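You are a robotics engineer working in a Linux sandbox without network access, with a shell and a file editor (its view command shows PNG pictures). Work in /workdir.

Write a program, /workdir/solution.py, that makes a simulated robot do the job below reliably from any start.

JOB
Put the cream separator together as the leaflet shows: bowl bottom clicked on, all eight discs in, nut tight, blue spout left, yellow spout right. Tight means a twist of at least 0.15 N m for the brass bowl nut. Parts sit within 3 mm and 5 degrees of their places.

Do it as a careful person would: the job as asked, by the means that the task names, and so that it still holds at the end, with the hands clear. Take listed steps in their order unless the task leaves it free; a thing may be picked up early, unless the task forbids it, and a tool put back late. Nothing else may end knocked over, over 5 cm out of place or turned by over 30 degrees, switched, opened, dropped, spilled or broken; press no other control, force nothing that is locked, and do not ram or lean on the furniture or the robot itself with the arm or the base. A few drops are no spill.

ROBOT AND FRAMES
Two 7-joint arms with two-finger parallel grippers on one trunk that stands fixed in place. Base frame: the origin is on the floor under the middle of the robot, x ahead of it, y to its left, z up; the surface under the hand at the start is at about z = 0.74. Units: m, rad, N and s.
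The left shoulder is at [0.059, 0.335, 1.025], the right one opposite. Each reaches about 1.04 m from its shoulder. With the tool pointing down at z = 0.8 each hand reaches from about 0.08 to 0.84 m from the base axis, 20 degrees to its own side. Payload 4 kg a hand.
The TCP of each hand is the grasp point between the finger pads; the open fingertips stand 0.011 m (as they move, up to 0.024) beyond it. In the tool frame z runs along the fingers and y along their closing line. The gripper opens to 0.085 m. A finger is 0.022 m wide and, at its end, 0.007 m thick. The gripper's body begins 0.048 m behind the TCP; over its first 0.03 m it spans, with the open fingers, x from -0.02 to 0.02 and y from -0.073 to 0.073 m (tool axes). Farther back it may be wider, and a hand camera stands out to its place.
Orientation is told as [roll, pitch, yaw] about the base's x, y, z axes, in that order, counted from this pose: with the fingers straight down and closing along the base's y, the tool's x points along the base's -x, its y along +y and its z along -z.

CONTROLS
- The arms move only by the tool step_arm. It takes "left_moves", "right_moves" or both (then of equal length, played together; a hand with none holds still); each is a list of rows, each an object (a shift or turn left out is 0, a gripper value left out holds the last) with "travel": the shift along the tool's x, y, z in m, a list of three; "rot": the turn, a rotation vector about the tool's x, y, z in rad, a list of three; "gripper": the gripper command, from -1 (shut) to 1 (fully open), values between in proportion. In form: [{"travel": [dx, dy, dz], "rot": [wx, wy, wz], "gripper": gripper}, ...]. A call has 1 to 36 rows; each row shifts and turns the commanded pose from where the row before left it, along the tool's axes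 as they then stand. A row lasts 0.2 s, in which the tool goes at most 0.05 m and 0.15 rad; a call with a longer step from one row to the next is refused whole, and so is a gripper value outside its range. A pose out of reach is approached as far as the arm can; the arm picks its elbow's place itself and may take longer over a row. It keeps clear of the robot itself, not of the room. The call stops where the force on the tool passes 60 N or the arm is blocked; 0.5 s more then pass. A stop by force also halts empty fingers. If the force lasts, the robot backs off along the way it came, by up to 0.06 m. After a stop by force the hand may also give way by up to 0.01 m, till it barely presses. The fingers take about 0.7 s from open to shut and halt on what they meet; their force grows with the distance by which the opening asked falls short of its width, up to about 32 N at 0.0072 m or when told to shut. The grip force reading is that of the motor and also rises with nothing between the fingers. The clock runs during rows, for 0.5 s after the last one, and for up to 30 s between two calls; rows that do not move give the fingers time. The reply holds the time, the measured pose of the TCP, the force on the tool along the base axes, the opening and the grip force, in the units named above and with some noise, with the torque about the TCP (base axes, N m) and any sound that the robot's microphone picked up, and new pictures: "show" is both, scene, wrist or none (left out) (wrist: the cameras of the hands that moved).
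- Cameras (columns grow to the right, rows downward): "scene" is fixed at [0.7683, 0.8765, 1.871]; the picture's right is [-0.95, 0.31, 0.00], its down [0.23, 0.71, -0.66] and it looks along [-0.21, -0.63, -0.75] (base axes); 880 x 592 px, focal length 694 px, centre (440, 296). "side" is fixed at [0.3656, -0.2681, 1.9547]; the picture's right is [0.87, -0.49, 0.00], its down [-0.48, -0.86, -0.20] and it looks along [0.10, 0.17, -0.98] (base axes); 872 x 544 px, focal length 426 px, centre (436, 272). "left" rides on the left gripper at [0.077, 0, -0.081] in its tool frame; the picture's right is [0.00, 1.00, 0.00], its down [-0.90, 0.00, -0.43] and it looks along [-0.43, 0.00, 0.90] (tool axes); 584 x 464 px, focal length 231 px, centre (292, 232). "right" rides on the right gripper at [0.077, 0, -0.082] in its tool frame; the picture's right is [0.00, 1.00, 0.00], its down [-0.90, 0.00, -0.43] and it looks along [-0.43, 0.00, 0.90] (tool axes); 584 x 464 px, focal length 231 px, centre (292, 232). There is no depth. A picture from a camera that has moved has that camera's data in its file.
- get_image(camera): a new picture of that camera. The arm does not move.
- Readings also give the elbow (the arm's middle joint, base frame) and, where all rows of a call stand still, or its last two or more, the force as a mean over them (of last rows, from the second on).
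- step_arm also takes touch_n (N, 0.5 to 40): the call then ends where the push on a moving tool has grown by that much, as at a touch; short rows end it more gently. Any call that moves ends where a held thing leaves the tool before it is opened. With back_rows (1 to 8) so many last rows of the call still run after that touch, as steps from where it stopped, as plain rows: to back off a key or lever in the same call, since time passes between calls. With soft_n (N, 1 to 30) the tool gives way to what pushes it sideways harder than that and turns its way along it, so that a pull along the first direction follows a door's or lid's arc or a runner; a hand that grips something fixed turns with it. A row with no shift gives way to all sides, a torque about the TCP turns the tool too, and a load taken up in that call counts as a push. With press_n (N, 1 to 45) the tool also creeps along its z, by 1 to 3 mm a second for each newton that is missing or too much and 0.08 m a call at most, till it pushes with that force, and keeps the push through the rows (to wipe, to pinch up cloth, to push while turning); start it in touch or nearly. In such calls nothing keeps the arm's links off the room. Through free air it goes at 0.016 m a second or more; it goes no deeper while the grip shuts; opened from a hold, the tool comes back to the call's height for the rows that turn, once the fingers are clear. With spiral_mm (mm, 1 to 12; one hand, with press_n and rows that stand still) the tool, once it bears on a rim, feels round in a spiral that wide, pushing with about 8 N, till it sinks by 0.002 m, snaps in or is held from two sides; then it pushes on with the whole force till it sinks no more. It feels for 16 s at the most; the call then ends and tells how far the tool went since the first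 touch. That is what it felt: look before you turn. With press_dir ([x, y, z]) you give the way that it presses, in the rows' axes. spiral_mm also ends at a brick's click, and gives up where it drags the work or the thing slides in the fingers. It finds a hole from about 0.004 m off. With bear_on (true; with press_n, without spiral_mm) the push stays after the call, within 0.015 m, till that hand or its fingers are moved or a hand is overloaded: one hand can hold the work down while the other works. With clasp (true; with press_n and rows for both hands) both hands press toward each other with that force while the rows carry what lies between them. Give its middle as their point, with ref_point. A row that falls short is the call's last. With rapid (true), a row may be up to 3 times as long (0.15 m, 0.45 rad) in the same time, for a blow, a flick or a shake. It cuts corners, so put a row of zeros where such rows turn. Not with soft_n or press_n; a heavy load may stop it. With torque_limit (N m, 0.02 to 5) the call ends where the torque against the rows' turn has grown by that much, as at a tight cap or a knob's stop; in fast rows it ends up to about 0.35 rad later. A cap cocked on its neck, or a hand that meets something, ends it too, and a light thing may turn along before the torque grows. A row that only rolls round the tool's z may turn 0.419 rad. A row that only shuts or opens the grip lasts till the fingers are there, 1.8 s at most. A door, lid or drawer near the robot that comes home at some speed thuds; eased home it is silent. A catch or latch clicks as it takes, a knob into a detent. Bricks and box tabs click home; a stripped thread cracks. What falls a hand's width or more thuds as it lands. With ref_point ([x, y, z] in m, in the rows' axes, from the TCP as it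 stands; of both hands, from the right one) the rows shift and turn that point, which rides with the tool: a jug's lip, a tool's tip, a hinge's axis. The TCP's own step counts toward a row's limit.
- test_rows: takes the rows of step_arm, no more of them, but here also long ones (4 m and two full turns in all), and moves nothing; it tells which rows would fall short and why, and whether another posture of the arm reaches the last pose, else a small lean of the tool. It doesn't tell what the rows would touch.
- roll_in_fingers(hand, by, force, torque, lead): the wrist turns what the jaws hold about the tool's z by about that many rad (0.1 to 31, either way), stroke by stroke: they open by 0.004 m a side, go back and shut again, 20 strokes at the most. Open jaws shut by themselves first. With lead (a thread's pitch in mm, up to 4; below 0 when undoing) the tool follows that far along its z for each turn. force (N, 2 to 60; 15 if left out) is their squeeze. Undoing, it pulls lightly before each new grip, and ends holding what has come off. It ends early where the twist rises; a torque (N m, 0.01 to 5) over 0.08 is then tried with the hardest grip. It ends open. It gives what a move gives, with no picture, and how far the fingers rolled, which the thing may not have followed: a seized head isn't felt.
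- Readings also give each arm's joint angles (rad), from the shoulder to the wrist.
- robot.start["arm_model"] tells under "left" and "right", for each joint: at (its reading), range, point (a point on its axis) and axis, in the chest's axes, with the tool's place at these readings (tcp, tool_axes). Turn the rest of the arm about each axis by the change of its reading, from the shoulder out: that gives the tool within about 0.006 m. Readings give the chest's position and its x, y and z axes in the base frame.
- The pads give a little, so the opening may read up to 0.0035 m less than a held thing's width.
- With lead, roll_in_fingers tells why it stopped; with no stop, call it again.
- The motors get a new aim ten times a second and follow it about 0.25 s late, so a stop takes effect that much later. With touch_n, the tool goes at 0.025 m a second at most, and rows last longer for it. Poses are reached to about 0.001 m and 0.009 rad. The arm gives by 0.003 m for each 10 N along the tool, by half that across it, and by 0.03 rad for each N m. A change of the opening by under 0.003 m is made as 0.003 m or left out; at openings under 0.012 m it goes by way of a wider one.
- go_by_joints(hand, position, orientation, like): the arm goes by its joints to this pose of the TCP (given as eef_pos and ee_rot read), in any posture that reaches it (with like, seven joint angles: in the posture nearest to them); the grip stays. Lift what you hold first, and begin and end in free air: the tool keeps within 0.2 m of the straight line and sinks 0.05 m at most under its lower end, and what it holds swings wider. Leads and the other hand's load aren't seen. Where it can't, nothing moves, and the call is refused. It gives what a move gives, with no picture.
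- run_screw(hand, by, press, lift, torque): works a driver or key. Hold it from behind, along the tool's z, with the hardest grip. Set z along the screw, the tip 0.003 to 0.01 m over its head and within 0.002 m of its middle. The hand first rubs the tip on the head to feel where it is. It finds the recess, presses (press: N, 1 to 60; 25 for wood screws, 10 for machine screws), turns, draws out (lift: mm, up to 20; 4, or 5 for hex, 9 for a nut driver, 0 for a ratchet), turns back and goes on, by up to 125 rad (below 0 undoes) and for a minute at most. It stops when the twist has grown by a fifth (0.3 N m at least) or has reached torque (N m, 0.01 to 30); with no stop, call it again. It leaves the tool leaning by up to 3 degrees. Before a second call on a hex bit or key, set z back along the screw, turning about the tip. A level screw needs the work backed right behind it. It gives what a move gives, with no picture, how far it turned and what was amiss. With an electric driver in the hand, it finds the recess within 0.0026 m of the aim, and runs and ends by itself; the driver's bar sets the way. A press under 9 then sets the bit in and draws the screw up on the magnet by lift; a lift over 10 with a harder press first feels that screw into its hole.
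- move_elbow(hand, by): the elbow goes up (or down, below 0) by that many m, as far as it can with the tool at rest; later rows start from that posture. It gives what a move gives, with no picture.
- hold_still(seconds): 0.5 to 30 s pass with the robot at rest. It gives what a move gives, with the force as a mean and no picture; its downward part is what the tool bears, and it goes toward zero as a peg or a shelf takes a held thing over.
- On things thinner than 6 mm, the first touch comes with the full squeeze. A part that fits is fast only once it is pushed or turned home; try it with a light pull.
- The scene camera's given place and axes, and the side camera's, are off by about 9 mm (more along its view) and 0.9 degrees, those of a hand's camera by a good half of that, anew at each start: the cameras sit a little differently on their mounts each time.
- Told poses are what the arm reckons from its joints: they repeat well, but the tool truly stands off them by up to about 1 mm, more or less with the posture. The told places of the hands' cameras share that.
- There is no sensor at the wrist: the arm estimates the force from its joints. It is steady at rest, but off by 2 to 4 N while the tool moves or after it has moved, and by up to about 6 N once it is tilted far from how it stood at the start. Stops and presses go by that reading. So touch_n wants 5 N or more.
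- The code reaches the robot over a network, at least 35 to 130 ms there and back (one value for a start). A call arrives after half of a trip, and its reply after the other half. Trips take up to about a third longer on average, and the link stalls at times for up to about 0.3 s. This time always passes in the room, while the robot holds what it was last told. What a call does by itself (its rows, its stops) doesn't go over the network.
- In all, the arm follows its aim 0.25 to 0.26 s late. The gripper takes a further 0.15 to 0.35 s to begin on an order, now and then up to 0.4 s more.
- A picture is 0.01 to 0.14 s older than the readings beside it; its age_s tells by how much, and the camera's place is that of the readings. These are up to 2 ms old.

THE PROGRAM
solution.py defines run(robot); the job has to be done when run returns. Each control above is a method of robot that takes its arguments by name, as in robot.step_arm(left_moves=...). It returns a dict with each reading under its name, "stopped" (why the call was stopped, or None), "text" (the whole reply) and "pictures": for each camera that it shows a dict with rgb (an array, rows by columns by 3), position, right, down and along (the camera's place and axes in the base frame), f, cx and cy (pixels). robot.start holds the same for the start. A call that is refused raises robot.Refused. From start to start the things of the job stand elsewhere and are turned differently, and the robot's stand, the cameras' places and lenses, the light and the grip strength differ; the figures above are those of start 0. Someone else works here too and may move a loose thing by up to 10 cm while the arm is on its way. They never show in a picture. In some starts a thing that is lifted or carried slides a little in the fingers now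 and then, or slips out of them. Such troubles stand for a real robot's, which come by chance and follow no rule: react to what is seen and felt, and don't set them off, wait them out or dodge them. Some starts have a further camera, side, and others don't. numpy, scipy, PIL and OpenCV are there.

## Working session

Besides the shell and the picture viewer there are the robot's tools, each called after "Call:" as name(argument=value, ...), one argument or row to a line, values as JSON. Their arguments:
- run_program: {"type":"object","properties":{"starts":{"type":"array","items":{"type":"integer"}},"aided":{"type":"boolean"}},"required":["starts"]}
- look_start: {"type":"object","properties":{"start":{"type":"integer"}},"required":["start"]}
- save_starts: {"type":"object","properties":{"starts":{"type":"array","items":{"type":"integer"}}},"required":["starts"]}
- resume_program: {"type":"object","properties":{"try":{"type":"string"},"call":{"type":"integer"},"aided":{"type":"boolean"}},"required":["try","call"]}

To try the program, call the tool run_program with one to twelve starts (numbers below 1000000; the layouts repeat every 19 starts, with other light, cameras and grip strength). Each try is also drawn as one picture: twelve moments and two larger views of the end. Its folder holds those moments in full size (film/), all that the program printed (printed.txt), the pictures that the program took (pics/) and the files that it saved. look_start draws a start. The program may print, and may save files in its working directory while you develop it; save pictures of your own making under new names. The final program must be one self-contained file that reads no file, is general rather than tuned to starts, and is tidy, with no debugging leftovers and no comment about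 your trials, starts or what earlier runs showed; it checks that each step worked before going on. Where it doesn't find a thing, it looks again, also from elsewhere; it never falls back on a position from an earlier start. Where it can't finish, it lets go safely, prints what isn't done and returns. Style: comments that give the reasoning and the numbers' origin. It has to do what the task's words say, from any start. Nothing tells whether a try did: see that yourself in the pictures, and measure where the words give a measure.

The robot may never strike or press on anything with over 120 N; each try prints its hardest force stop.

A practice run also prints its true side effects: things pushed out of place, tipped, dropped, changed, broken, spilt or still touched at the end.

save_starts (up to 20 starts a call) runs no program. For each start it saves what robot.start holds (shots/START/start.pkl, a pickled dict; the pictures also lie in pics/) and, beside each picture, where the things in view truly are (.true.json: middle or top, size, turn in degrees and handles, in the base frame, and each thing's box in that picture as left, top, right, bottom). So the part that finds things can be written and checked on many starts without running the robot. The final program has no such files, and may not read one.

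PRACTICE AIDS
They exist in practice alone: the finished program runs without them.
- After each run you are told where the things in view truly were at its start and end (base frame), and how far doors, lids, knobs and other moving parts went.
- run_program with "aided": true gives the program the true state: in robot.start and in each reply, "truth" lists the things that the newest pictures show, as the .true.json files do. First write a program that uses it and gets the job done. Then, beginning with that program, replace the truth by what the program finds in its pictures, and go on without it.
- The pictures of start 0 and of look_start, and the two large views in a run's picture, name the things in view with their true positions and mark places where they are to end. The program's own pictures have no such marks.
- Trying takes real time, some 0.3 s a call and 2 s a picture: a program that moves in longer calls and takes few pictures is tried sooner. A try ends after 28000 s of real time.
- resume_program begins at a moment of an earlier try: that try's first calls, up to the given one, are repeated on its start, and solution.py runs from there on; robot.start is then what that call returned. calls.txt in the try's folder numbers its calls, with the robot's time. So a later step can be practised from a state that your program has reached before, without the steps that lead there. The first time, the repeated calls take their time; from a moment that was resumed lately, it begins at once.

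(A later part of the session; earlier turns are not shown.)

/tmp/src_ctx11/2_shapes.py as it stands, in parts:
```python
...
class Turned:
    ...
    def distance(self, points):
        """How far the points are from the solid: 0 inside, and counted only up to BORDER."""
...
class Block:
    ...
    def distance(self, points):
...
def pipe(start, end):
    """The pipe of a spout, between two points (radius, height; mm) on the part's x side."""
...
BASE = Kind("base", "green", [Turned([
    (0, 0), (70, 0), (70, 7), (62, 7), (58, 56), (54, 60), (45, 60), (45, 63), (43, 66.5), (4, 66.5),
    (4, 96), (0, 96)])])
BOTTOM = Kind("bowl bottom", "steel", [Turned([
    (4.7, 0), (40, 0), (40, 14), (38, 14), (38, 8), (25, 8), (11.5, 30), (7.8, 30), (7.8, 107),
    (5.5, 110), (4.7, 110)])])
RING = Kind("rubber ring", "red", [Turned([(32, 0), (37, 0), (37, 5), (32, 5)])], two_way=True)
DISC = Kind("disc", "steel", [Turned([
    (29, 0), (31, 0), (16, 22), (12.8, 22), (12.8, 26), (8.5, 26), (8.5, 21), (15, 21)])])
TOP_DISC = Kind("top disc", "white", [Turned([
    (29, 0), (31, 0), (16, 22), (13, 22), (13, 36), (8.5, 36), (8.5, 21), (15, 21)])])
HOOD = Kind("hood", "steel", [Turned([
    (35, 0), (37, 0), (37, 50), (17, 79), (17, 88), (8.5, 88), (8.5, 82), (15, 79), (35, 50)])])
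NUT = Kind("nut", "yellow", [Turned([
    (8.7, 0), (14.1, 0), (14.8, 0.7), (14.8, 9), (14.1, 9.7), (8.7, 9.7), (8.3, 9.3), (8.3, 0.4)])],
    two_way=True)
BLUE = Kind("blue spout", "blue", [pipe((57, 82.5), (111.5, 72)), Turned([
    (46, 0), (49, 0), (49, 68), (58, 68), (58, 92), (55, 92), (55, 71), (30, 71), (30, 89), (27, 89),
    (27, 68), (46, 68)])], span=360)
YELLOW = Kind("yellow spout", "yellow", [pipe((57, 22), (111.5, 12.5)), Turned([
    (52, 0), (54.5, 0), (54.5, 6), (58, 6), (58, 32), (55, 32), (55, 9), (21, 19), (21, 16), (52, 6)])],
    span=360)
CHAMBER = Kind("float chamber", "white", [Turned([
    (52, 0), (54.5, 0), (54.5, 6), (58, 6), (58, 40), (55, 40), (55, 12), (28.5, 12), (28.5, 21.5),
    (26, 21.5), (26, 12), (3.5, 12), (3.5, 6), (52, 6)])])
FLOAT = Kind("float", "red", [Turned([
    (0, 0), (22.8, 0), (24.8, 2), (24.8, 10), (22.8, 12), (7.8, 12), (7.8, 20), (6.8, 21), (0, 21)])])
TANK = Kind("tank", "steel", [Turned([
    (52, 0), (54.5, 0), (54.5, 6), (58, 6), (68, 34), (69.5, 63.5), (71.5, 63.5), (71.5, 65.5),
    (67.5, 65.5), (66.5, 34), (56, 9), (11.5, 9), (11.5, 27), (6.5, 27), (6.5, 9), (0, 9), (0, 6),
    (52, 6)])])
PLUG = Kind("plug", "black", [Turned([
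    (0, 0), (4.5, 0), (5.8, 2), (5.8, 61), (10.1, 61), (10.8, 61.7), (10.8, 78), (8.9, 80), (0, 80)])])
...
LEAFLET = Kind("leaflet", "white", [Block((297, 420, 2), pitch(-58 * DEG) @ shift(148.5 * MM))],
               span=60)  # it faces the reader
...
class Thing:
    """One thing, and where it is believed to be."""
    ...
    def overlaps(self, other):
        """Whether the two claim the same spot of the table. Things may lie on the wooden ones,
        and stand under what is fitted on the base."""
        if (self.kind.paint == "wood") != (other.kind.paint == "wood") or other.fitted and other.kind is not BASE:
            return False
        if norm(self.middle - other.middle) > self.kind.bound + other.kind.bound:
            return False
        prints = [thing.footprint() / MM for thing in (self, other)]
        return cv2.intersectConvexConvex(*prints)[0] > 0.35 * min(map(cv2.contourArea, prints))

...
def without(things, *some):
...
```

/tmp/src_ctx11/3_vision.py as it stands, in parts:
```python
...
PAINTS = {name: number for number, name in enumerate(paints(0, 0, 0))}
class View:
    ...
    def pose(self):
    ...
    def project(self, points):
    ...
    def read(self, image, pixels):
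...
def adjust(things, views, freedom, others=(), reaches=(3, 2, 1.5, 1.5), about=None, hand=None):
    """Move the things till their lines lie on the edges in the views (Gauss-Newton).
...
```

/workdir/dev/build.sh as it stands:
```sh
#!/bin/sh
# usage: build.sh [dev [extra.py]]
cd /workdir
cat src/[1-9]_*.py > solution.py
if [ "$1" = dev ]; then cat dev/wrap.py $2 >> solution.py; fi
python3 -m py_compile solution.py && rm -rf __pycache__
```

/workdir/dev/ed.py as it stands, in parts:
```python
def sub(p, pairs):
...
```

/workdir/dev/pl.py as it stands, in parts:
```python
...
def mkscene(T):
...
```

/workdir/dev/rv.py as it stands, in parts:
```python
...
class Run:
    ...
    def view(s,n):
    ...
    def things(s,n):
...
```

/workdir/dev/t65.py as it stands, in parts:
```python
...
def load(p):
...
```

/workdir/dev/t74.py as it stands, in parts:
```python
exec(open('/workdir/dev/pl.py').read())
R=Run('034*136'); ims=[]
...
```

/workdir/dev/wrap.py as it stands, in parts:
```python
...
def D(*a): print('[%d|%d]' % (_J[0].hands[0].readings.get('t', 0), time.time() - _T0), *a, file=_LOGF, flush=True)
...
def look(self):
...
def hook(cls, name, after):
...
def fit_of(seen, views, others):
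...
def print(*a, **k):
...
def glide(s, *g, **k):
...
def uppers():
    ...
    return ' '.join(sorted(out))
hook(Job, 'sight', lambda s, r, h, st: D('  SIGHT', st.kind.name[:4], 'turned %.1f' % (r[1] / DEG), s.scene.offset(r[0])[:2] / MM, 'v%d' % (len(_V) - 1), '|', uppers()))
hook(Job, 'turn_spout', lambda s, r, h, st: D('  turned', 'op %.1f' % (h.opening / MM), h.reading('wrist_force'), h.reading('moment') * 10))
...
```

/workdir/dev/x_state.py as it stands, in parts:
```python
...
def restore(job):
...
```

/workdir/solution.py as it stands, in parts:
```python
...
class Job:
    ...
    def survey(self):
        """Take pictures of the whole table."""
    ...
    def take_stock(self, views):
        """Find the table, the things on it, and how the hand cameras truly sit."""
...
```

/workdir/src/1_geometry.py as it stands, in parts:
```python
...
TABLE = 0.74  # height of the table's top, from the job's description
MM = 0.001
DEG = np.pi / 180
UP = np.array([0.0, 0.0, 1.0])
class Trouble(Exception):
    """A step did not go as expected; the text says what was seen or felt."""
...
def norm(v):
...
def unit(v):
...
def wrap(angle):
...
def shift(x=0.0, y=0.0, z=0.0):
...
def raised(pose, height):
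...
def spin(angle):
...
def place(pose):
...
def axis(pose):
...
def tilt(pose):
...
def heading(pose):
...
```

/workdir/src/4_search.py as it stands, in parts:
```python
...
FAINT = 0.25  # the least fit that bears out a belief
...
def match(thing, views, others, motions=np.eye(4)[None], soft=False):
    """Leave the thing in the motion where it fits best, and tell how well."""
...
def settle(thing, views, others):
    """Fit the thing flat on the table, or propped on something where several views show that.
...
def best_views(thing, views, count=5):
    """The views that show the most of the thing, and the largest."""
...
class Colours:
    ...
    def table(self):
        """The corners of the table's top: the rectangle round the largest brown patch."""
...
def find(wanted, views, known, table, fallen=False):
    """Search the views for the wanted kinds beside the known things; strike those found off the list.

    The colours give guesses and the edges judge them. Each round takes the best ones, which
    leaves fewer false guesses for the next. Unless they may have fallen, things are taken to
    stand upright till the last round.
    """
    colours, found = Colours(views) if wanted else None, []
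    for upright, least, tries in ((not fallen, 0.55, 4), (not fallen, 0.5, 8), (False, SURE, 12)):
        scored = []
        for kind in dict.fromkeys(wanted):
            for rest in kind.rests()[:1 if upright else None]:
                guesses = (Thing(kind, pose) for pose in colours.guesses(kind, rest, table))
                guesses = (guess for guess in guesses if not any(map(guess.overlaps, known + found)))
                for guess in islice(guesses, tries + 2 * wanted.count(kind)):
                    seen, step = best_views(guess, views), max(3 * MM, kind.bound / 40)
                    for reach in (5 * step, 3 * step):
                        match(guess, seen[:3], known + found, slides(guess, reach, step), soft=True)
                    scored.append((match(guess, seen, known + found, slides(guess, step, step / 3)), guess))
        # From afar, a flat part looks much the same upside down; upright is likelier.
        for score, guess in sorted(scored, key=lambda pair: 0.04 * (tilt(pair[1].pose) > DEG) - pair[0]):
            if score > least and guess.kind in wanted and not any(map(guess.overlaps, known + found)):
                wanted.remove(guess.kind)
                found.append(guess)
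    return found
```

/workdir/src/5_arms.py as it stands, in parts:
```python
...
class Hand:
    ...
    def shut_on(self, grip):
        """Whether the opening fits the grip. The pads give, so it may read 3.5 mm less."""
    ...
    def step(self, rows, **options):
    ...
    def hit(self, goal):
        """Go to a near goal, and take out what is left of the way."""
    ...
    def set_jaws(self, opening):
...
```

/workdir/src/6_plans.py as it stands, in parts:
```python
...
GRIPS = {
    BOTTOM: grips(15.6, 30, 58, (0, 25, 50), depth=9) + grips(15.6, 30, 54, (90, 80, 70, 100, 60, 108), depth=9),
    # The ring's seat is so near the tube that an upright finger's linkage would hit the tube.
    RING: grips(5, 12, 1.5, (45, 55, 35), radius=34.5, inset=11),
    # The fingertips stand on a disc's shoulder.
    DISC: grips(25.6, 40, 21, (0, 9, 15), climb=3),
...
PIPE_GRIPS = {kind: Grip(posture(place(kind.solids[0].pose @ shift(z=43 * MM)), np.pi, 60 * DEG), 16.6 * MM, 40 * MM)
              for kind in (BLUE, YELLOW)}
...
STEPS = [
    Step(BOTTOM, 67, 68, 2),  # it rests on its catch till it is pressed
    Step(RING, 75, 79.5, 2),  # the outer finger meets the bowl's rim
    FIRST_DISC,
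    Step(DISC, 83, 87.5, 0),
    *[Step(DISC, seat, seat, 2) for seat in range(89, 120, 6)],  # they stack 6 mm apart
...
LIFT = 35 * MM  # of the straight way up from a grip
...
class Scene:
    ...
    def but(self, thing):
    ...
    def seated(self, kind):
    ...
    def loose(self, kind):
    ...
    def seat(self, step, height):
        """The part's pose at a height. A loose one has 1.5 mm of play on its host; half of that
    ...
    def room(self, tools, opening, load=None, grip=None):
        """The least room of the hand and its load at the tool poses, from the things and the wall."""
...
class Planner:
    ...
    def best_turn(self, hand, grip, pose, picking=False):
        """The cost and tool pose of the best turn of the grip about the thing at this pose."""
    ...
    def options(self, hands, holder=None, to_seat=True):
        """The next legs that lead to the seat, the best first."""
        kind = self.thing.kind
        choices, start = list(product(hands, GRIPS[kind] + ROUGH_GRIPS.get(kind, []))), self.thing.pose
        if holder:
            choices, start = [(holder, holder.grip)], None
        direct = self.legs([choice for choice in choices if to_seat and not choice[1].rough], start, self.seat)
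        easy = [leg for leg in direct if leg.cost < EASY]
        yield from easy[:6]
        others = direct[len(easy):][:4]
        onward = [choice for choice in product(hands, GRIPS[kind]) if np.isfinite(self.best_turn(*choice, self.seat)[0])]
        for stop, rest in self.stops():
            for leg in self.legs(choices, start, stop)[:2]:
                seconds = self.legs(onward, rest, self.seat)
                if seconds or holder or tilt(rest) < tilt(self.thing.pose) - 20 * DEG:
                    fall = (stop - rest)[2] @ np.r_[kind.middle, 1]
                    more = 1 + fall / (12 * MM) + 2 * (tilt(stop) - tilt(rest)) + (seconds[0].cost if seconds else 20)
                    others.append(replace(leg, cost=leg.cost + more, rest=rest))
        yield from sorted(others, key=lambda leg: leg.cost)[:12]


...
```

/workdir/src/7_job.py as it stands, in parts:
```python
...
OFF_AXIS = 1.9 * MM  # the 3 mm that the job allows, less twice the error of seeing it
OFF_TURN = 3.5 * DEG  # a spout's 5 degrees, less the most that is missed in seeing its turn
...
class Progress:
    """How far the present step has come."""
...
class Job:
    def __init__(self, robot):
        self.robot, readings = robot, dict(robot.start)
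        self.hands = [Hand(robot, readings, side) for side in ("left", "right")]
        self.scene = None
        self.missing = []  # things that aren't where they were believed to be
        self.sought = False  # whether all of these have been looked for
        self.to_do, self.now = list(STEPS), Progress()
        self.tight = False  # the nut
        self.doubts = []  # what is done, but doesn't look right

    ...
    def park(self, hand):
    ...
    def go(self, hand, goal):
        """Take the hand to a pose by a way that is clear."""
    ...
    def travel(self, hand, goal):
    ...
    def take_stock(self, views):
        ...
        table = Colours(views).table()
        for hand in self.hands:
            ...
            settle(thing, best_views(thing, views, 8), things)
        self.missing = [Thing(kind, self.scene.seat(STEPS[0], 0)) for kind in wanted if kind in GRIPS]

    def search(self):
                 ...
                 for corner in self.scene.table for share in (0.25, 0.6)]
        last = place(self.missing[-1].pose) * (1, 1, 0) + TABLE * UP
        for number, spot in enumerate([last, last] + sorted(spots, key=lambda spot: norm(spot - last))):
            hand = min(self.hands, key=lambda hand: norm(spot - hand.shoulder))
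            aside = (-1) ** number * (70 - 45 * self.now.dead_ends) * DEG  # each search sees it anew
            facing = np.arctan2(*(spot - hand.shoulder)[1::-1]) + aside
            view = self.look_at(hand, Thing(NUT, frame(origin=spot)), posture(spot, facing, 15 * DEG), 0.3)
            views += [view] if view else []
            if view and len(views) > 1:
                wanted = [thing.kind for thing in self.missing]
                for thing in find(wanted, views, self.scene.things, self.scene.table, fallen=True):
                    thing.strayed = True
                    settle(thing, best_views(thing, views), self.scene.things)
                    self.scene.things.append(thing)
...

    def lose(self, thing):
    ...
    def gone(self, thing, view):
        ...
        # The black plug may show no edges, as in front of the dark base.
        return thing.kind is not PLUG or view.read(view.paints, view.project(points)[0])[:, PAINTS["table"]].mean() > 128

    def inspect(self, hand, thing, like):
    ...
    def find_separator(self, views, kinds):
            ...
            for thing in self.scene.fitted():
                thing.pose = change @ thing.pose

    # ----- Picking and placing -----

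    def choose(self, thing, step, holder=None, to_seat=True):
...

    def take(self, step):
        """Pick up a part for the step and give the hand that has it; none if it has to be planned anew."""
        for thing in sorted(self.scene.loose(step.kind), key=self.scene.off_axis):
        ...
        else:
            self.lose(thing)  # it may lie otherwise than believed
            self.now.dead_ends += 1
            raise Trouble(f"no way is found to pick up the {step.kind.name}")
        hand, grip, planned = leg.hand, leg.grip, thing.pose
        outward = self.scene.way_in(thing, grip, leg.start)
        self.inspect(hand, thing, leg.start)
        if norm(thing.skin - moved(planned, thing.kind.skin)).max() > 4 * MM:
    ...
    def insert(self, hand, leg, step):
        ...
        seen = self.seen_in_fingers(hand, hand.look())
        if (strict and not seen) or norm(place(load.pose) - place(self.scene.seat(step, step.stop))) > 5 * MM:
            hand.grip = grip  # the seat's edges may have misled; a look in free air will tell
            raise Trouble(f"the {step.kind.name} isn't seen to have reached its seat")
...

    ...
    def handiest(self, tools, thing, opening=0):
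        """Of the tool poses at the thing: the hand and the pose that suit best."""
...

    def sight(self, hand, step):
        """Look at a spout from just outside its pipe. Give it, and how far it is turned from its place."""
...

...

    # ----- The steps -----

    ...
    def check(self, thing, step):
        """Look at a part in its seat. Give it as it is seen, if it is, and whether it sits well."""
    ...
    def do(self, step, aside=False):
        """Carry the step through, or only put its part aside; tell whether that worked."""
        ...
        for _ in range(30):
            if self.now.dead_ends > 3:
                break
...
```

```bash
cd /workdir; awk '/RUBBER/{p=1} p' runs/034_start135/dev.txt | head -120 | cut -c1-165 | sed 's/^\[\([0-9]*\)|[0-9]*\] */\1 /' | grep -v "inspect\|host\|NOLOW"
```

```text
227 RUBBER RING left c0.7 (0.770,0.290,0.766 f0 l45) (0.607,-0.098,0.846 f-45 l45)  seat
247 fingers 0.80 v32 err [-1.3  0.3 -0.2] tilt 7.1/3 op 4.1 chg [-2.4 -0.3 -6.1] 8.3
247 held left c1.7 (0.769,0.290,0.801 f0 l44) (0.736,0.347,0.767 f-2 l40)  STOP tilt 7>0>0
250 fingers 0.79 v33 err [-1.7  0.6  1.1] tilt 0.6/6 op 4.1 chg [ 0.1  0.1 -0.1] 0.4
256 lower  [102.2 460.1  -0.8] [-3.   2.2  4.1]
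262 set down
262 RUBBER RING left c0.7 (0.731,0.346,0.766 f0 l45) (0.607,-0.098,0.846 f-45 l45)  seat
267 RUBBER RING left c0.7 (0.725,0.347,0.767 f-16 l42) (0.607,-0.098,0.846 f-45 l45)  seat
288 fingers 0.79 v39 err [-0.7  1.  -1.2] tilt 9.4/4 op 4.3 chg [-2.4 -0.7 -3.3] 8.6
288 held left c1.7 (0.724,0.347,0.802 f-16 l42) (0.734,0.347,0.769 f-2 l40)  STOP tilt 9>0>0
290 fingers 0.79 v40 err [-1.   0.8 -0.4] tilt 0.4/6 op 4.3 chg [ 0.1  0.  -0. ] 0.4
297 lower  [102.  459.9  -1.9] [-0.6  0.6  5. ]
303 set down
303 RUBBER RING left c0.7 (0.731,0.346,0.766 f0 l45) (0.607,-0.098,0.846 f-45 l45)  seat
308 RUBBER RING left c0.7 (0.733,0.344,0.768 f0 l41) (0.607,-0.098,0.846 f-45 l45)  seat
331 fingers 0.78 v46 err [-1.9 -0.6  2.4] tilt 5.7/0 op 4.1 chg [-4.7  0.3 -6.2] 8.4
331 held left c1.7 (0.733,0.343,0.802 f-1 l42) (0.743,0.345,0.764 f1 l37)  STOP tilt 5>0>0
334 fingers 0.77 v47 err [-1.5 -0.5  2.9] tilt 0.7/6 op 4.1 chg [ 0.2  0.1 -0.2] 0.7
339 lower TOUCH [102.6 460.6   4. ] [0.  0.3 1.9]
345 set down
345 RUBBER RING left c0.7 (0.731,0.346,0.766 f0 l45) (0.607,-0.098,0.846 f-45 l45)  seat
351 RUBBER RING left c0.7 (0.734,0.346,0.767 f-1 l42) (0.607,-0.098,0.846 f-45 l45)  seat
370 fingers 0.78 v53 err [0.  0.8 0.5] tilt 3.0/0 op 4.1 chg [-0.2 -0.3  0.5] 1.5
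370 held left c0.6 (0.734,0.345,0.802 f-1 l43) (0.607,-0.098,0.847 f-45 l43)  seat
377 fingers 0.72 v54 err [-0.1  1.1  0.1] tilt 0.8/2 op 4.1 chg [-0.1 -0.2  0.3] 0.7
386 lower  [-0.2  0.2 87.5] [0.8 0.5 0.1]
386 fingers 0.74 v55 err [0.5 0.9 0.1] tilt 0.5/2 op 4.1 chg [ 0.3 -0.4  0. ] 0.7
390 lower  [ 0.3 -0.1 78.2] [ 0.2 -0.7  3.1]
390 fingers 0.77 v56 err [ 0.5  0.5 -0.1] tilt 0.6/2 op 4.1 chg [-0.4  0.3 -0. ] 0.9
396 check1 0.85 v57 off [0.9 0.8 0.7] axis [0.9 0.8] tilt 0.1  seat err [0.3 0.8 0.5] tilt 0.0/0
400 check2 0.89 v58 off [0.1 0.3 0.8] axis [0.1 0.3] tilt 0.9  seat err [0.3 0.8 0.5] tilt 0.0/0
438 SWEPT err [0.3 0.8 0.5] tilt 0.0/0
440 check1 0.84 v59 off [1.  0.4 0.6] axis [1.  0.4] tilt 0.5  seat err [0.3 0.8 0.5] tilt 0.0/0
444 check2 0.85 v60 off [0.3 0.4 1.5] axis [0.3 0.4] tilt 2.1  seat err [0.3 0.8 0.5] tilt 0.0/0
449 DISC right c0.3 (0.586,0.057,0.785 f15 l0) (0.638,-0.079,0.872 f0 l0)  seat
455 UNFOLD left [-0.4  0.   0.2  1.6 -0.   1.5  0.6]
475 fingers 0.67 v63 err [ 0.9  0.4 -0.7] tilt 1.9/1 op 24.4 chg [-0.5 -0.8  0.2] 1.6
475 held right c0.3 (0.584,0.057,0.819 f15 l0) (0.638,-0.080,0.872 f30 l1)  seat
479 fingers 0.72 v64 err [ 0.   0.3 -0.3] tilt 0.5/1 op 24.4 chg [-0.1 -0.1  0.1] 0.3
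484 lower TOUCH [ -0.7   0.2 153.9] [-0.7 -0.6 -0.9]
487 lower TOUCH [ -0.8  -0.2 108.1] [-3.1 -0.8  0. ]
491 lower  [-0.2 -0.1 87.7] [-6.9 -3.4  2.4]
491 fingers 0.62 v65 err [0.3 0.9 0. ] tilt 0.3/1 op 23.9 chg [ 0.1 -0.  -0.1] 0.3
497 check1 0.68 v66 off [ 0.1  1.3 -0. ] axis [0.1 1.3] tilt 1.2  seat err [ 0.1 -0.4 -0. ] tilt 0.0/0
501 check2 0.78 v67 off [-0.3  0.5  1.3] axis [-0.3  0.5] tilt 2.0  seat err [ 0.6  0.1 -0. ] tilt 0.0/0
501 HANG False err [ 0.6  0.1 -0. ] tilt 0.0/0
526 STIR True err [ 0.6  0.1 -0. ] tilt 0.0/0
528 check1 0.65 v68 off [-0.7  0.7 -0.1] axis [-0.7  0.7] tilt 0.5  seat err [ 0.6 -0.2 -0. ] tilt 0.0/0
530 check2 0.72 v69 off [-1.1  0.6 -0.3] axis [-1.1  0.6] tilt 0.7  seat err [ 0.1 -0.4 -0. ] tilt 0.0/0
530 HANG False err [ 0.1 -0.4 -0. ] tilt 0.0/0
536 DISC right c0.3 (0.457,0.047,0.785 f45 l0) (0.638,-0.079,0.872 f0 l0)  seat
553 fingers 0.71 v72 err [-0.1  0.7 -0.9] tilt 0.6/0 op 26.0 chg [-0.3 -0.8  0.1] 0.6
553 held right c0.3 (0.456,0.047,0.820 f45 l0) (0.639,-0.080,0.872 f45 l0)  seat
558 fingers 0.68 v73 err [-0.3  1.2 -0.7] tilt 0.6/1 op 26.0 chg [-0.1 -0.1 -0. ] 0.1
567 lower TOUCH [-0.5 -1.7 94.1] [-1.3 -1.4 -1.3]
568 lower TOUCH [-0.4 -1.4 92.3] [-0.5 -0.2 -1.5]
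586 SPIRAL [-1.  -2.8 83.3] 
586 fingers 0.65 v74 err [-0.3  0.8  0. ] tilt 2.4/1 op 26.0 chg [ 0.1  0.1 -0.1] 2.1
586 !! disc: the disc isn't seen to have reached its seat
591 held right c0.3 (0.637,-0.081,0.974 f44 l0) (0.638,-0.078,0.872 f45 l0)  seat
592 fingers 0.68 v75 err [-0.4  0.3 -2.3] tilt 1.0/1 op 24.4 chg [2.6 0.1 2.2] 1.0
598 lower TOUCH [ -0.1  -0.2 154.3] [-1.4 -1.5 -1.1]
599 lower TOUCH [ -0.   -0.  154.4] [-0.8 -1.1 -1.4]
606 SPIRAL [-1.5 -1.  81.3] stopped in row 2 (right hand): it sank and bears again, or is held fro
606 fingers 0.63 v76 err [ 0.3 -0.3 -1.8] tilt 1.2/1 op 23.9 chg [ 0.1  0.  -0.3] 1.3
606 !! disc: the disc isn't seen to have reached its seat
610 held right c0.3 (0.636,-0.083,0.976 f45 l1) (0.636,-0.081,0.875 f15 l1)  seat
612 fingers 0.60 v77 err [-0.8  0.  -1.8] tilt 0.5/1 op 23.9 chg [-0.2 -0.1 -0.4] 0.5
617 lower TOUCH [  0.    0.6 154.7] [-0.7 -1.9  0.2]
618 lower TOUCH [ -0.2   0.7 154.6] [-0.4 -1.5 -0.7]
626 SPIRAL [-2.5  0.4 81.7] stopped in row 2 (right hand): it sank and bears again, or is held fro
626 fingers 0.61 v78 err [-0.1  0.6 -1.7] tilt 0.2/1 op 23.9 chg [ 0.4 -0.1 -0.1] 0.2
626 !! disc: the disc isn't seen to have reached its seat
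630 held right c0.3 (0.635,-0.081,0.976 f15 l0) (0.637,-0.081,0.874 f0 l0)  seat
632 fingers 0.57 v79 err [-0.6  0.2 -1.6] tilt 0.7/1 op 23.9 chg [ 0.1  0.  -0.1] 0.7
636 lower TOUCH [  0.3   0.4 155.3] [-1.6 -1.5  1.9]
637 lower TOUCH [  0.2   0.3 155.2] [-1.6 -1.6  1.7]
644 SPIRAL [-2.1 -1.  81.9] stopped in row 2 (right hand): it sank and bears again, or is held fro
644 fingers 0.63 v80 err [-0.4  0.5 -1.3] tilt 1.4/1 op 23.9 chg [ 0.2 -0.1 -0.3] 1.1
644 !! disc: the disc isn't seen to have reached its seat
649 held right c1.3 (0.635,-0.080,0.976 f0 l0) (0.638,-0.300,0.787 f-14 l0)  STOP tilt 0>0>0
653 fingers 0.60 v81 err [-0.6  0.4 -2.4] tilt 0.3/1 op 23.9 chg [ 0.1 -0.1 -0.1] 0.4
657 lower  [   1.1 -222.    -1.7] [-0.8  0.7  2.3]
663 set down
663 DISC right c0.3 (0.640,-0.300,0.785 f0 l0) (0.639,-0.078,0.872 f0 l0)  seat
681 fingers 0.63 v85 err [ 0.1  0.5 -0.3] tilt 0.5/0 op 25.6 chg [-0.1 -0.9  0.2] 0.4
681 held right c0.3 (0.641,-0.301,0.820 f0 l0) (0.639,-0.079,0.873 f30 l0)  seat
686 fingers 0.67 v86 err [ 0.4  1.  -0.4] tilt 1.1/0 op 25.6 chg [-0.  -0.1  0. ] 1.2
691 lower TOUCH [ -0.3  -0.3 154.8] [-1.5  0.7  0.3]
692 lower TOUCH [ -0.4  -0.4 154.4] [-1.   0.3  0.1]
698 SPIRAL [-0.7 -0.9 83.3] stopped in row 2 (right hand): it sank and bears again, or is held fro
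698 fingers 0.64 v87 err [-0.2  0.6 -0.9] tilt 0.7/1 op 25.6 chg [ 0.1  0.  -0.1] 0.3
704 check1 0.63 v88 off [-0.1 -1.   0.3] axis [-0.1 -1. ] tilt 0.3  seat err [0.6 1.7 0. ] tilt 0.0/0
708 check2 0.72 v89 off [-0.2 -1.1  0.9] axis [-0.2 -1.1] tilt 0.5  seat err [0.6 1.7 0. ] tilt 0.0/0
708 DISC right c0.5 (0.552,0.150,0.785 f45 l9) (0.635,-0.078,0.874 f0 l9)  seat
724 fingers 0.63 v92 err [ 0.2  1.  -0.2] tilt 0.7/0 op 26.0 chg [-0.1 -0.9  0.2] 0.6
724 held right c0.6 (0.550,0.150,0.820 f45 l8) (0.636,-0.082,0.874 f44 l9)  seat
```

View /tmp/o.png

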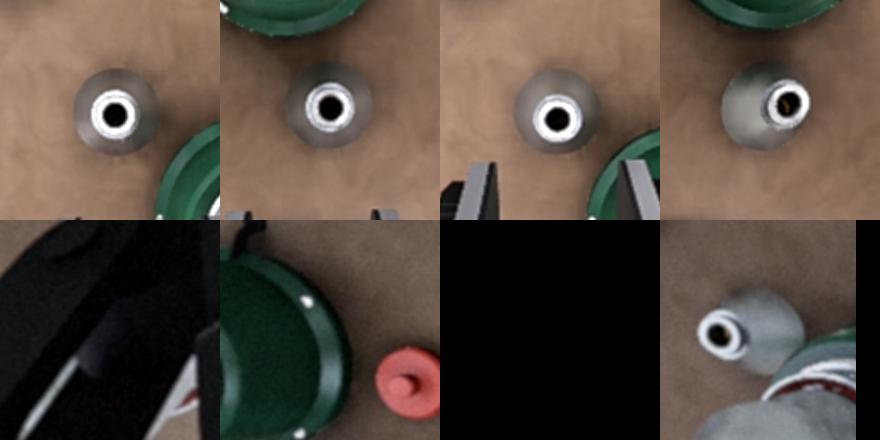

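```bash
cd /workdir; cp -r src /tmp/src_ctx12; cat > /tmp/e.py <<'E'
exec(open('/workdir/dev/ed.py').read())
sub('src/2_shapes.py',[('''        """Whether the two claim the same spot of the table. Things may lie on the wooden ones,
        and stand under what is fitted on the base."""
        if (self.kind.paint == "wood") != (other.kind.paint == "wood") or other.fitted and other.kind is not BASE:
            return False
''','''        """Whether the two claim the same spot of the table. Things may lie on the wooden ones, and
        stand under what is fitted on the base. A part that fell may lie in or over one that it can't be
        taken for."""
        paints = {self.kind.paint, other.kind.paint}
        if len(paints) > 1 and "wood" in paints or other.fitted and other.kind is not BASE:
            return False
        unlike = len(paints) > 1 and paints != {"steel", "white"} or other.kind.radius > 1.5 * self.kind.radius
        if self.strayed and unlike and other.kind not in (BASE, LEAFLET):
            return False
''')])
sub('src/4_search.py',[('''guesses = (Thing(kind, pose) for pose''','''guesses = (Thing(kind, pose, strayed=fallen) for pose''')])
sub('src/7_job.py',[('''                    thing.strayed = True
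''','')])
E
python /tmp/e.py; cat > dev/t77.py <<'E'
exec(open('/workdir/dev/pl.py').read())
R=Run('034*121')
for a,b in ((124,126),(150,154),(150,157)):
    T=R.things(a); sc=mkscene(T); V=[R.view(n) for n in range(a,b)]; t0=time.time()
    F=find([DISC],V,T,sc.table,True); print(a,b,[(t.middle/MM,tilt(t.pose)/DEG,round(match(t,best_views(t,V),T),2)) for t in F],'%.0fs'%(time.time()-t0))
    for t in F: print('  settle %.2f'%settle(t,best_views(t,V),T),t.middle/MM,t.propped)
# false finds: ask for a second one of each kind, where there is none
T=R.things(124); sc=mkscene(T); nut=[t for t in T if t.kind is NUT][0]; T.append(Thing(DISC,nut.pose))
for ns in ((127,128),(129,130,131),(132,133,134,135),(136,137,138,139,140,141),(142,143,144,145,146)):
    V=[R.view(n) for n in ns]
    for k in (BOTTOM,RING,DISC,TOP_DISC,HOOD,NUT,FLOAT,PLUG):
        F=find([k],V,T,sc.table,True)
        for t in F: print(ns,k.name,t.middle/MM,round(tilt(t.pose)/DEG),round(match(t,best_views(t,V),T),2),[o.kind.name for o in T if replace(t,strayed=False).overlaps(o)])
E
python dev/t77.py
```

```text
124 126 [(array([524.,  92., 753.]), np.float64(0.0), np.float64(0.68))] 0s
  settle 0.65 [524.3  91.8 753. ] False
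150 154 [(array([771., -39., 753.]), np.float64(179.99999494900698), np.float64(0.55))] 1s
  settle 0.56 [771.3 -39.4 753. ] False
150 157 [(array([524.,  92., 753.]), np.float64(0.0), np.float64(0.61))] 1s
  settle 0.60 [524.6  91.6 753. ] False
(127, 128) disc [762. -40. 753.] 180 0.53 ['float chamber']
(127, 128) top disc [763. -36. 758.] 180 0.46 ['float chamber']
(129, 130, 131) disc [768. -42. 753.] 180 0.47 ['float chamber']
(129, 130, 131) top disc [765. -45. 758.] 180 0.42 ['float chamber']
(129, 130, 131) hood [765. -66. 784.] 0 0.46 ['float chamber']
(129, 130, 131) nut [555.  318.  754.8] 90 0.64 []
(132, 133, 134, 135) disc [763. -24. 753.] 180 0.57 ['float chamber']
(132, 133, 134, 135) top disc [763. -21. 758.] 180 0.43 ['float chamber']
(132, 133, 134, 135) hood [761.  -8. 784.] 0 0.51 ['float chamber']
(132, 133, 134, 135) nut [544.  336.  754.8] 90 0.64 []
(132, 133, 134, 135) plug [530.  94. 780.] 0 0.54 ['nut', 'disc']
(136, 137, 138, 139, 140, 141) disc [770. -40. 753.] 180 0.53 ['float chamber']
(136, 137, 138, 139, 140, 141) hood [754. -60. 784.] 180 0.45 ['float chamber']
(142, 143, 144, 145, 146) disc [769. -36. 753.] 180 0.52 ['float chamber']
(142, 143, 144, 145, 146) hood [760.  -48.  775.5] 118 0.44 ['float chamber']
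```

```bash
cd /workdir; cat > /tmp/e.py <<'E'
exec(open('/workdir/dev/ed.py').read())
sub('src/2_shapes.py',[('''stand under what is fitted on the base. A part that fell may lie in or over one that it can't be
        taken for."""''','''stand under what is fitted on the base. A part that fell may lie in or over one whose colour it
        can't be taken for; black is that of any hole."""'''),
('''        unlike = len(paints) > 1 and paints != {"steel", "white"} or other.kind.radius > 1.5 * self.kind.radius
        if self.strayed and unlike and other.kind not in (BASE, LEAFLET):
''','''        unlike = len(paints) > 1 and paints != {"steel", "white"} and self.kind.paint != "black"
        if self.strayed and unlike and other.kind is not BASE:
''')])
sub('src/7_job.py',[('''        last = place(self.missing[-1].pose) * (1, 1, 0) + TABLE * UP
        for number, spot in enumerate([last, last] + sorted(spots, key=lambda spot: norm(spot - last))):
''','''        last = place(self.missing[-1].pose) * (1, 1, 0) + TABLE * UP
        # After a find that wasn't borne out, the whole table is seen before the best guess is taken.
        hasty = not any(thing.strayed for thing in self.missing)
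        # The rings in the two wide cups look like many a part, so they are searched last of all.
        cups = self.scene.loose(CHAMBER) + self.scene.loose(TANK) if self.now.dead_ends > 1 else []
        for number, spot in enumerate([last, last] + sorted(spots, key=lambda spot: norm(spot - last))):
'''),
('''            if view and len(views) > 1:
                wanted = [thing.kind for thing in self.missing]
                for thing in find(wanted, views, self.scene.things, self.scene.table, fallen=True):
''','''            if len(views) > 1 and (hasty or number > len(spots)):
                wanted = [thing.kind for thing in self.missing]
                for thing in find(wanted, views, without(self.scene.things, *cups), self.scene.table, fallen=True):
'''),
('''        else:
            self.lose(thing)  # it may lie otherwise than believed
            self.now.dead_ends += 1
            raise Trouble''','''        else:
            self.now.dead_ends += 1
            if not self.make_room(thing):
                self.lose(thing)  # it may lie otherwise than believed
            raise Trouble'''),
('''    def take(self, step):
''','''    def make_room(self, thing):
        """Put aside the later part that stands nearest to the thing; tell whether there was one to try."""
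        gaps = [(other.distance(thing.skin).min(), step) for step in self.to_do for other in self.scene.loose(step.kind)
                if step.kind not in (thing.kind, DISC)]  # a disc is too low to be in the way
        (gap, step), now = min(gaps, key=lambda pair: pair[0], default=(np.inf, None)), self.now
        if gap > 45 * MM or now.aside:
            return False
        self.do(step, aside=True)
        self.now = now
        return True

    def take(self, step):
'''),
('''        if (strict and not seen) or norm(place(load.pose) - place(self.scene.seat(step, step.stop))) > 5 * MM:
''','''        off = min(norm(place(load.pose - self.scene.seat(step, height))) for height in (step.stop, step.seat))
        if (strict and not seen) or off > 5 * MM:
'''),
('''            if self.now.dead_ends > 3:''','''            if self.now.dead_ends > 4:'''),
('''        return thing.kind is not PLUG or view.read(view.paints, view.project(points)[0])[:, PAINTS["table"]].mean() > 128
''','''        bare = view.read(view.paints, view.project(points)[0])[:, PAINTS["table"]].mean() > 128
        return thing.kind is not PLUG or bare
'''),
])
sub('src/6_plans.py',[('''        onward = [choice for choice in product(hands, GRIPS[kind]) if np.isfinite(self.best_turn(*choice, self.seat)[0])]
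''','''        onward = [pair for pair in product(hands, GRIPS[kind]) if np.isfinite(self.best_turn(*pair, self.seat)[0])]
''')])
E
python /tmp/e.py; cat src/5_arms.py
```

```text
# ---------------------------------------------------------------------------------------------
# Arms
# ---------------------------------------------------------------------------------------------

DOWN = np.diag([1.0, -1.0, -1.0, 1.0])  # the tool with its fingers down and its camera ahead
TOLD_ZERO = np.diag([-1.0, 1.0, -1.0])  # the tool's axes at roll, pitch and yaw 0
UPPER_ARM, FOREARM, WRIST_TO_TCP = 0.4208, 0.3143, 0.3095  # from the robot's arm model


def posture(origin, facing, lean=0.0):
    """A tool pose whose camera stands out toward the bearing "facing"; a lean puts it on top."""
    return frame(origin=origin) @ spin(facing) @ pitch(-lean) @ DOWN


def lean_and_facing(pose):
    lean = swing(-UP, axis(pose))
    return lean, heading(turn(-lean) @ pose)


def rows_between(poses):
    return [{"travel": place(step).tolist(), "rot": rotation_vector(step).tolist()}
            for step in inverse(poses[:-1]) @ poses[1:]]


@lru_cache(None)
def hand_skin(opening):
    """Points over the hand up to the wrist, and what share of a margin each needs: fingertips none."""
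    points = [(x, *(corner + share * side)) for half, section in finger_pieces(opening)
              for corner, side in zip(section, np.roll(section, -1, 0) - section)
              for share in np.arange(0, 1, 1 / np.ceil(norm(side) / (7 * MM)))
              for x in np.linspace(-half, half, 4)]
    body = Turned([(0, 0), (47, 0), (47, 290), (0, 290)], shift(z=-362 * MM))
    knuckles = Block((28, 124 + 0.15 * opening / MM, 34), shift(z=-83 * MM))
    camera = Block((80, 56, 95), shift(72 * MM, 0, -112 * MM))
    palm = lattice(spread(20 * MM, 10 * MM), spread(20 * MM, 10 * MM), [-48 * MM])
    points = np.vstack([points, palm] + [moved(solid.pose, solid.skin(20 * MM)) for solid in (body, knuckles, camera)])
    return points, ramp(points[:, 2], -30 * MM, -72 * MM)


class Hand:
    """One arm with its gripper and camera."""

    def __init__(self, robot, readings, side):
        self.robot, self.readings, self.side = robot, readings, side
        self.sign = 1 if side == "left" else -1
        self.shoulder = np.array([0.06, 0.332 * self.sign, 1.0248])
        self.home = posture((0.33, 0.52 * self.sign, 1.10), 0.0)  # clear of the other arm's work
        self.camera = self.brown = None  # the camera's told place on the tool; its table colour
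        self.mount = np.eye(4)  # how the camera truly sits, from its told place
        self.load = self.grip = self.taken_at = None  # the thing in the fingers, how they have it, from where
        self.heard = ""  # the sounds during this hand's moves
        self.pose = self.measured  # where the tool is aimed

    def reading(self, name):
        return np.array(self.readings[f"{self.side}_{name}"])

    @property
    def measured(self):
        axes = Rotation.from_euler("xyz", self.reading("ee_rot")).as_matrix() @ TOLD_ZERO
        return frame(axes, self.reading("eef_pos"))

    @property
    def opening(self):
        return float(self.reading("opening"))

    @property
    def twisted(self):
        """Whether the shoulder or the wrist has flipped over, as each may when it passes through
        its straight position. The wrist tells that only while the fingers point down."""
        joints = abs(self.reading("joint angles"))
        return joints[0] > 1.9 or joints[2] > 1.6 or (joints[4] > 1.5 and tilt(self.pose @ DOWN) < 35 * DEG)

    def shut_on(self, grip):
        """Whether the opening fits the grip. The pads give, so it may read 3.5 mm less."""
        return max(grip.width - 3.6 * MM, 0.5 * MM) < self.opening < grip.width + 4 * MM

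    def wrist(self, poses):
        """Where the wrist is, from the shoulder."""
        return place(poses) - WRIST_TO_TCP * axis(poses) - self.shoulder

    def bearing(self, pose):
        return np.arctan2(*self.wrist(pose)[1::-1])

    def strain(self, poses):
        """How awkward each pose is for the arm with its elbow up: 0 at ease, infinite past a limit."""
        wrist = self.wrist(poses)
        stretch, outward = norm(wrist)[..., None], unit(wrist)
        along = (UPPER_ARM ** 2 - FOREARM ** 2 + stretch ** 2) / (2 * stretch)
        upward = unit(UP - outward * outward[..., 2:])
        elbow = along * outward + np.sqrt(np.maximum(UPPER_ARM ** 2 - along ** 2, 0)) * upward
        bend = np.arccos(np.clip((unit(wrist - elbow) * axis(poses)).sum(-1), -1, 1))
        facing = np.arctan2(poses[..., 1, 0] + poses[..., 0, 1], poses[..., 0, 0] - poses[..., 1, 1])
        twist = wrap(facing - np.arctan2(wrist[..., 1], wrist[..., 0]))
        # The joints allow a stretch of 0.243 to 0.735 m, a bend of 2.04 and a twist of 3.05 rad.
        shares = np.array([ramp(stretch[..., 0], 0.66, 0.722), ramp(stretch[..., 0], 0.34, 0.255),
                           ramp(bend, 1.7, 2.0), ramp(abs(twist), 0.5, 2.7),
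                           ramp(norm((wrist + self.shoulder)[..., :2]), 0.36, 0.2)])
        return np.where(shares.max(0) < 1, (shares ** 2).sum(0), np.inf)

    def reaches(self, poses):
        """Whether the poses come within the arm's limits and stay there."""
        within = np.isfinite(self.strain(poses))
        return within[within.argmax():].all()

    def path(self, goals, step=0.04, start=None):
        """The poses, a row apart, from the start through the goals; the last joint isn't overwound."""
        poses = [self.pose if start is None else start]
        lean, facing = lean_and_facing(poses[0])
        twist = wrap(facing - self.bearing(poses[0]))
        if start is None and abs(twist) > 2.4:  # only the joint tells which way round it is wound
            wound = -self.sign * self.reading("joint angles")[6]
            twist = wound + wrap(twist - wound)
        facing = self.bearing(poses[0]) + twist
        for goal in goals:
            new_lean, new_facing = lean_and_facing(goal)
            spun = wrap(new_facing - facing)
            if abs(spun) > 0.3:
                spun = self.bearing(goal) + wrap(new_facing - self.bearing(goal)) - facing
            origin, travel = place(poses[-1]), place(goal) - place(poses[-1])
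            count = int(max(norm(travel) / step, (norm(new_lean - lean) + abs(spun)) / 0.14)) + 1
            shares = np.arange(1, count + 1)[:, None] / count
            poses += list(frame(origin=origin + shares * travel) @ turn(lean + shares * (new_lean - lean))
                          @ spin(facing + shares[:, 0] * spun) @ DOWN)
            lean, facing = new_lean, facing + spun
        return np.array(poses)

    def note(self, reply, aim=None):
        """Take in a reply, and give the reason for its stop.

        The arm hunts round its aim by half a millimetre. So the aim is reckoned from the rows,
        and gives way to the reading only as far as the two differ by more than that.
        """
        self.readings.update(reply)
        self.pose = self.measured
        if aim is not None and not reply["stopped"]:
            gap = place(aim) - place(self.pose)
            self.pose = shift(*gap * 0.75 * ramp(norm(gap), 3 * MM, MM)) @ self.pose
        self.heard += "".join(line for line in reply["text"].split("\n") if line.startswith("heard"))
        if self.load is not None:
            self.load.pose = self.pose @ inverse(self.grip.pose)
        return reply["stopped"] or ""

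    def call(self, control, aim=None, **arguments):
        try:
            return self.note(getattr(self.robot, control)(**arguments), aim)
        except self.robot.Refused as refusal:
            raise Trouble(f"{control} was refused: {refusal}") from None

    def step(self, rows, **options):
        aim = self.pose
        for row in rows:
            aim = aim @ motion(np.r_[row.get("travel", (0, 0, 0)), row.get("rot", (0, 0, 0))])
        stop = self.call("step_arm", aim, **{self.side + "_moves": rows}, **options)
        if "left the tool" in stop or (stop and not options):
            raise Trouble(stop)
        return stop

    def glide(self, *goals, step=0.04, **options):
        """Go through the goals; with touch_n, tell whether something was met on the way."""
        for _ in range(2):  # after a push, the arm's give makes the first go end short
            rows, poses = [], self.path(goals, step)
            for row, pose in zip(rows_between(poses), poses[1:]):
                # The arm lags, and without a still row it would cut the corner at a goal.
                rows += [row, {}] if any(np.allclose(pose, goal) for goal in goals) else [row]
            for first in range(0, len(rows), 36):
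                stop = self.step(rows[first:first + 36], **options)
                if "as was asked" in stop:
                    return True
                if stop:
                    raise Trouble(stop)
            if norm(place(self.pose) - place(goals[-1])) < 5 * MM:
                return False
            goals = goals[-1:]
        raise Trouble(f"the {self.side} arm fell short")

    def hit(self, goal):
        """Go to a near goal, and take out what is left of the way."""
        for _ in range(3):
            self.glide(goal, step=0.02)
            error = inverse(goal) @ self.pose
            if norm(place(error)) < 0.3 * MM and norm(rotation_vector(error)) < 0.3 * DEG:
                break

    def can_follow(self, goals):
        poses = self.path(goals)
        poses = poses[np.unique(np.linspace(0, len(poses) - 1, 37).round().astype(int))]
        try:
            return "fall short" not in self.robot.test_rows(**{self.side + "_moves": rows_between(poses)})["text"]
        except self.robot.Refused:
            return False

    def set_jaws(self, opening):
        if abs(opening - self.opening) > 2 * MM or not opening:
            self.step([{"gripper": float(np.clip(opening / 0.0425 - 1, -1, 1))}])

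    def unfold(self):
        """Go home by the joints, into the posture with the elbow up that strain() reckons with."""
        ways = [(self.home, 1.46)]
        if self.reading("joint angles")[5] < 0:  # a flipped wrist can turn back only where it is straight
            straight = posture(self.shoulder + self.wrist(self.home), self.bearing(self.home), 78 * DEG)
            ways.insert(0, (straight @ shift(z=WRIST_TO_TCP), 0.1))
        try:
            if len(ways) > 1:
                self.glide(self.home, ways[0][0])
            for pose, bend in ways:
                told = Rotation.from_matrix(pose[:3, :3] @ TOLD_ZERO).as_euler("xyz")
                self.call("go_by_joints", hand=self.side, position=place(pose).tolist(), orientation=told.tolist(),
                          like=[-0.61, 0.04, 0.0, 1.65, 0.0, bend, 0.61])
        except Trouble:
            self.glide(self.home)

    def look(self):
        return View(self.robot.get_image(camera=self.side)["pictures"][self.side], self)
```

```bash
cd /workdir; cat > /tmp/e.py <<'E'
exec(open('/workdir/dev/ed.py').read())
s=open('src/7_job.py').read()
a=s.index('    def sight(self, hand, step):'); b=s.index('    # ----- The steps -----')
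new='''    # ----- Truing up -----

    def sight(self, hand, step):
        """Look at a spout from just outside its pipe. Give the view, and how far it is turned from its place."""
        spout = self.scene.seated(step.kind)
        self.travel(hand, spout.pose @ PIPE_GRIPS[step.kind].pose @ shift(z=-2 * LIFT))
        view, others = hand.look(), self.scene.but(spout)
        adjust([spout], [view], [1.5 * MM, 1.5 * MM, 0, 0, 0, 0], others, (4, 2, 1.5, 1.5))
        if fit_of(spout, [view], others) < FAINT:
            raise Trouble(f"the {step.kind.name}'s pipe isn't seen")
        return view, wrap(heading(spout.pose) - step.facing * DEG)

    def turn_spout(self, hand, step):
        """Take a spout's pipe loosely between the fingers, turn it to its place, and keep it there."""
        spout, turned, grip = self.scene.seated(step.kind), self.sight(hand, step)[1], PIPE_GRIPS[step.kind]
        if hand.glide(spout.pose @ grip.pose @ shift(z=-4 * MM), step=0.01, touch_n=10):
            raise Trouble(f"the fingers met something on the way to the {step.kind.name}'s pipe")
        hand.hit(spout.pose @ grip.pose)
        hand.set_jaws(grip.width + 2 * MM)  # a squeeze would tilt the spout, and all that is on it
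        spout.pose = spout.pose @ spin(-turned)
        hand.glide(spout.pose @ grip.pose, step=2 * MM)
        hand.hit(spout.pose @ grip.pose)

    def farthest_off(self, views):
        """Measure the parts that ride on the blue spout, and give the largest offset from the axis.
        Two opposite views, by the two arms, err about as much one way as the other."""
        parts = [self.scene.seated(kind) for kind in (YELLOW, CHAMBER, TANK)]
        seen = [[replace(part) for part in parts] for _ in views]
        for view, each in zip(views, seen):
            others = without(self.scene.things, *parts) + each
            adjust(each, [view], [2 * MM, 2 * MM, 0, 0, 0, 0], others, (4, 2, 1.5, 1.5))
        for part, each in zip(parts, zip(*seen)):
            part.pose = np.mean([one.pose for one in each], 0)
        return max(map(self.scene.offset, parts), key=norm)

    def centre(self, offset):
        """Take the plug's head and draw the tank past the axis, against the offset, and back. Each part
        under it follows once its play is taken up; down to the yellow spout, that is 2.5 mm in all."""
        plug, grip = self.scene.seated(PLUG), GRIPS[PLUG][0]
        plug.pose = shift(*self.scene.seated(TANK).middle[:2], plug.pose[2, 3])
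        hand, tool = self.handiest(plug.pose @ spin(np.arange(12) * 30 * DEG) @ grip.pose, plug, grip.gap)
        hand.set_jaws(grip.gap)
        self.go(hand, raised(tool, LIFT))
        if not hand.glide(tool, step=2 * MM, touch_n=7):
            hand.set_jaws(0)
            if hand.shut_on(grip):
                middle = shift(*-self.scene.offset(plug)) @ tool
                hand.glide(shift(*-2.5 * MM * unit(offset)) @ middle, middle, step=MM)
            hand.set_jaws(grip.gap)
        hand.glide(raised(hand.pose, LIFT), step=0.012)
        self.park(hand)

    def true_up(self):
        """Letting go of the upper parts may have turned the spouts, or pushed the parts off the axis.
        Each hand takes the pipe on its side, so that one spout doesn't drag the other."""
        pairs, gap = list(zip(self.hands, [step for step in STEPS if step.facing])), PIPE_GRIPS[BLUE].gap
        self.now, self.scene.base.pose = Progress(), np.mean(self.axes, 0)
        for hand in self.hands:
            self.park(hand)
        for tries in range(7):
            for hand in self.hands[::-1]:
                hand.set_jaws(gap)
                if self.scene.room(hand.pose, gap) < 15 * MM:
                    hand.glide(hand.pose @ shift(z=-2 * LIFT), step=0.012)
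            try:
                views, turns = zip(*[self.sight(*pair) for pair in pairs])
                offset = self.farthest_off(views)
                if np.abs(turns).max() > OFF_TURN:
                    for pair in pairs if tries < 6 else ():
                        self.turn_spout(*pair)
                elif norm(offset) > OFF_AXIS and self.now.remedies < 2 and tries < 5:
                    self.now.remedies += 1
                    self.centre(offset)
                else:
                    self.doubts += ["centring of the upper parts"] * bool(norm(offset) > 3 * MM)
                    break
            except Trouble as trouble:
                print(f"truing up: {trouble}")
        else:
            self.doubts.append("turn of the spouts")
        # The tank rides on them, and may have been shaken.
        if tries and not self.check(self.scene.seated(TANK), STEPS[-2])[1]:
            self.doubts.append("seat of the tank")

'''
open('src/7_job.py','w').write(s[:a]+new+s[b:])
sub('src/7_job.py',[('''                thing.pose = change @ thing.pose

    # ----- Picking''','''                thing.pose = change @ thing.pose
            self.axes += [self.scene.base.pose] * (BOTTOM in kinds)

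    # ----- Picking'''),
('''        self.tight = False  # the nut
''','''        self.axes = []  # the base's pose at each sight of the bowl; the postures' errors even out in the mean
        self.tight = False  # the nut
'''),
('''        self.missing = [Thing(kind''','''        self.axes = [self.scene.base.pose]
        self.missing = [Thing(kind''')])
sub('dev/wrap.py',[('''s.scene.offset(r[0])[:2] / MM, 'v%d' % (len(_V) - 1), '|', uppers()))''','''s.scene.offset(s.scene.seated(st.kind))[:2] / MM, 'v%d' % (len(_V) - 1), '|', uppers()))
hook(Job, 'farthest_off', lambda s, r, v: D('  OFFSETS', *[s.scene.offset(s.scene.seated(k))[:2] / MM for k in (YELLOW, CHAMBER, TANK)], 'worst %.1f' % (norm(r) / MM)))
hook(Job, 'centre', lambda s, r, o: D('  CENTRED', o[:2] / MM))
hook(Job, 'make_room', lambda s, r, th: D('  MADE ROOM', r))''')])
E
python /tmp/e.py; awk 'length>120{print FILENAME": "FNR}' src/*.py; grep -n "def unit" -A4 src/1_geometry.py; grep -n "def place" -A3 src/1_geometry.py;  grep get_image runs/034_start133/calls.txt | sed -n '93,96p'; grep get_image runs/034_start133/calls.txt | wc -l
```

```text
38:def unit(v):
39-    return v / np.maximum(norm(v)[..., None], 1e-12)
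40-
41-
42-def wrap(angle):
78:def place(pose):
79-    return pose[..., :3, 3]
80-
81-
453 707.3 s get_image
458 712.1 s get_image
461 715.2 s get_image
465 725.7 s get_image
101
```

```bash
cd /workdir; python dev/states.py '034*133:94'; cat > dev/x32.py <<'E'

def assemble(job):
    if job.robot.start['t'] > 5:
        hand = restore(job); job.tight = False
        for t in job.scene.loose(DISC): t.strayed = True
        D('to do', [s.kind.name for s in job.to_do[:2]])
        D('DONE', job.do(job.to_do[0]))
        return
    job.take_stock(job.survey())
    _fs = Job.find_separator
    Job.find_separator = lambda s, v, k: _fs(s, v, [BASE] if k == [BOTTOM, HOOD, NUT] else k)
    job.to_do = [s for s in STEPS if s.kind in (BLUE, YELLOW, CHAMBER, TANK, PLUG)]
    while job.to_do:
        if not job.do(job.to_do[0]): raise Trouble('no')
        job.to_do.pop(0)
    _fo = Job.farthest_off; n = [0]
    def fo(s, v):
        r = _fo(s, v); n[0] += 1
        return r if n[0] > 1 else unit(r) * max(norm(r), 2 * MM)
    Job.farthest_off = fo
    job.true_up(); D('doubts', job.doubts)
Job.assemble = assemble
E
dev/build.sh dev "dev/x_state.py dev/x32.py"; python -c "import ast;ast.parse(open('solution.py').read())"
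```

```text
034_start133 call 461 715.2 look_at<look_round left ['base', 'bowl bottom'] held []
```

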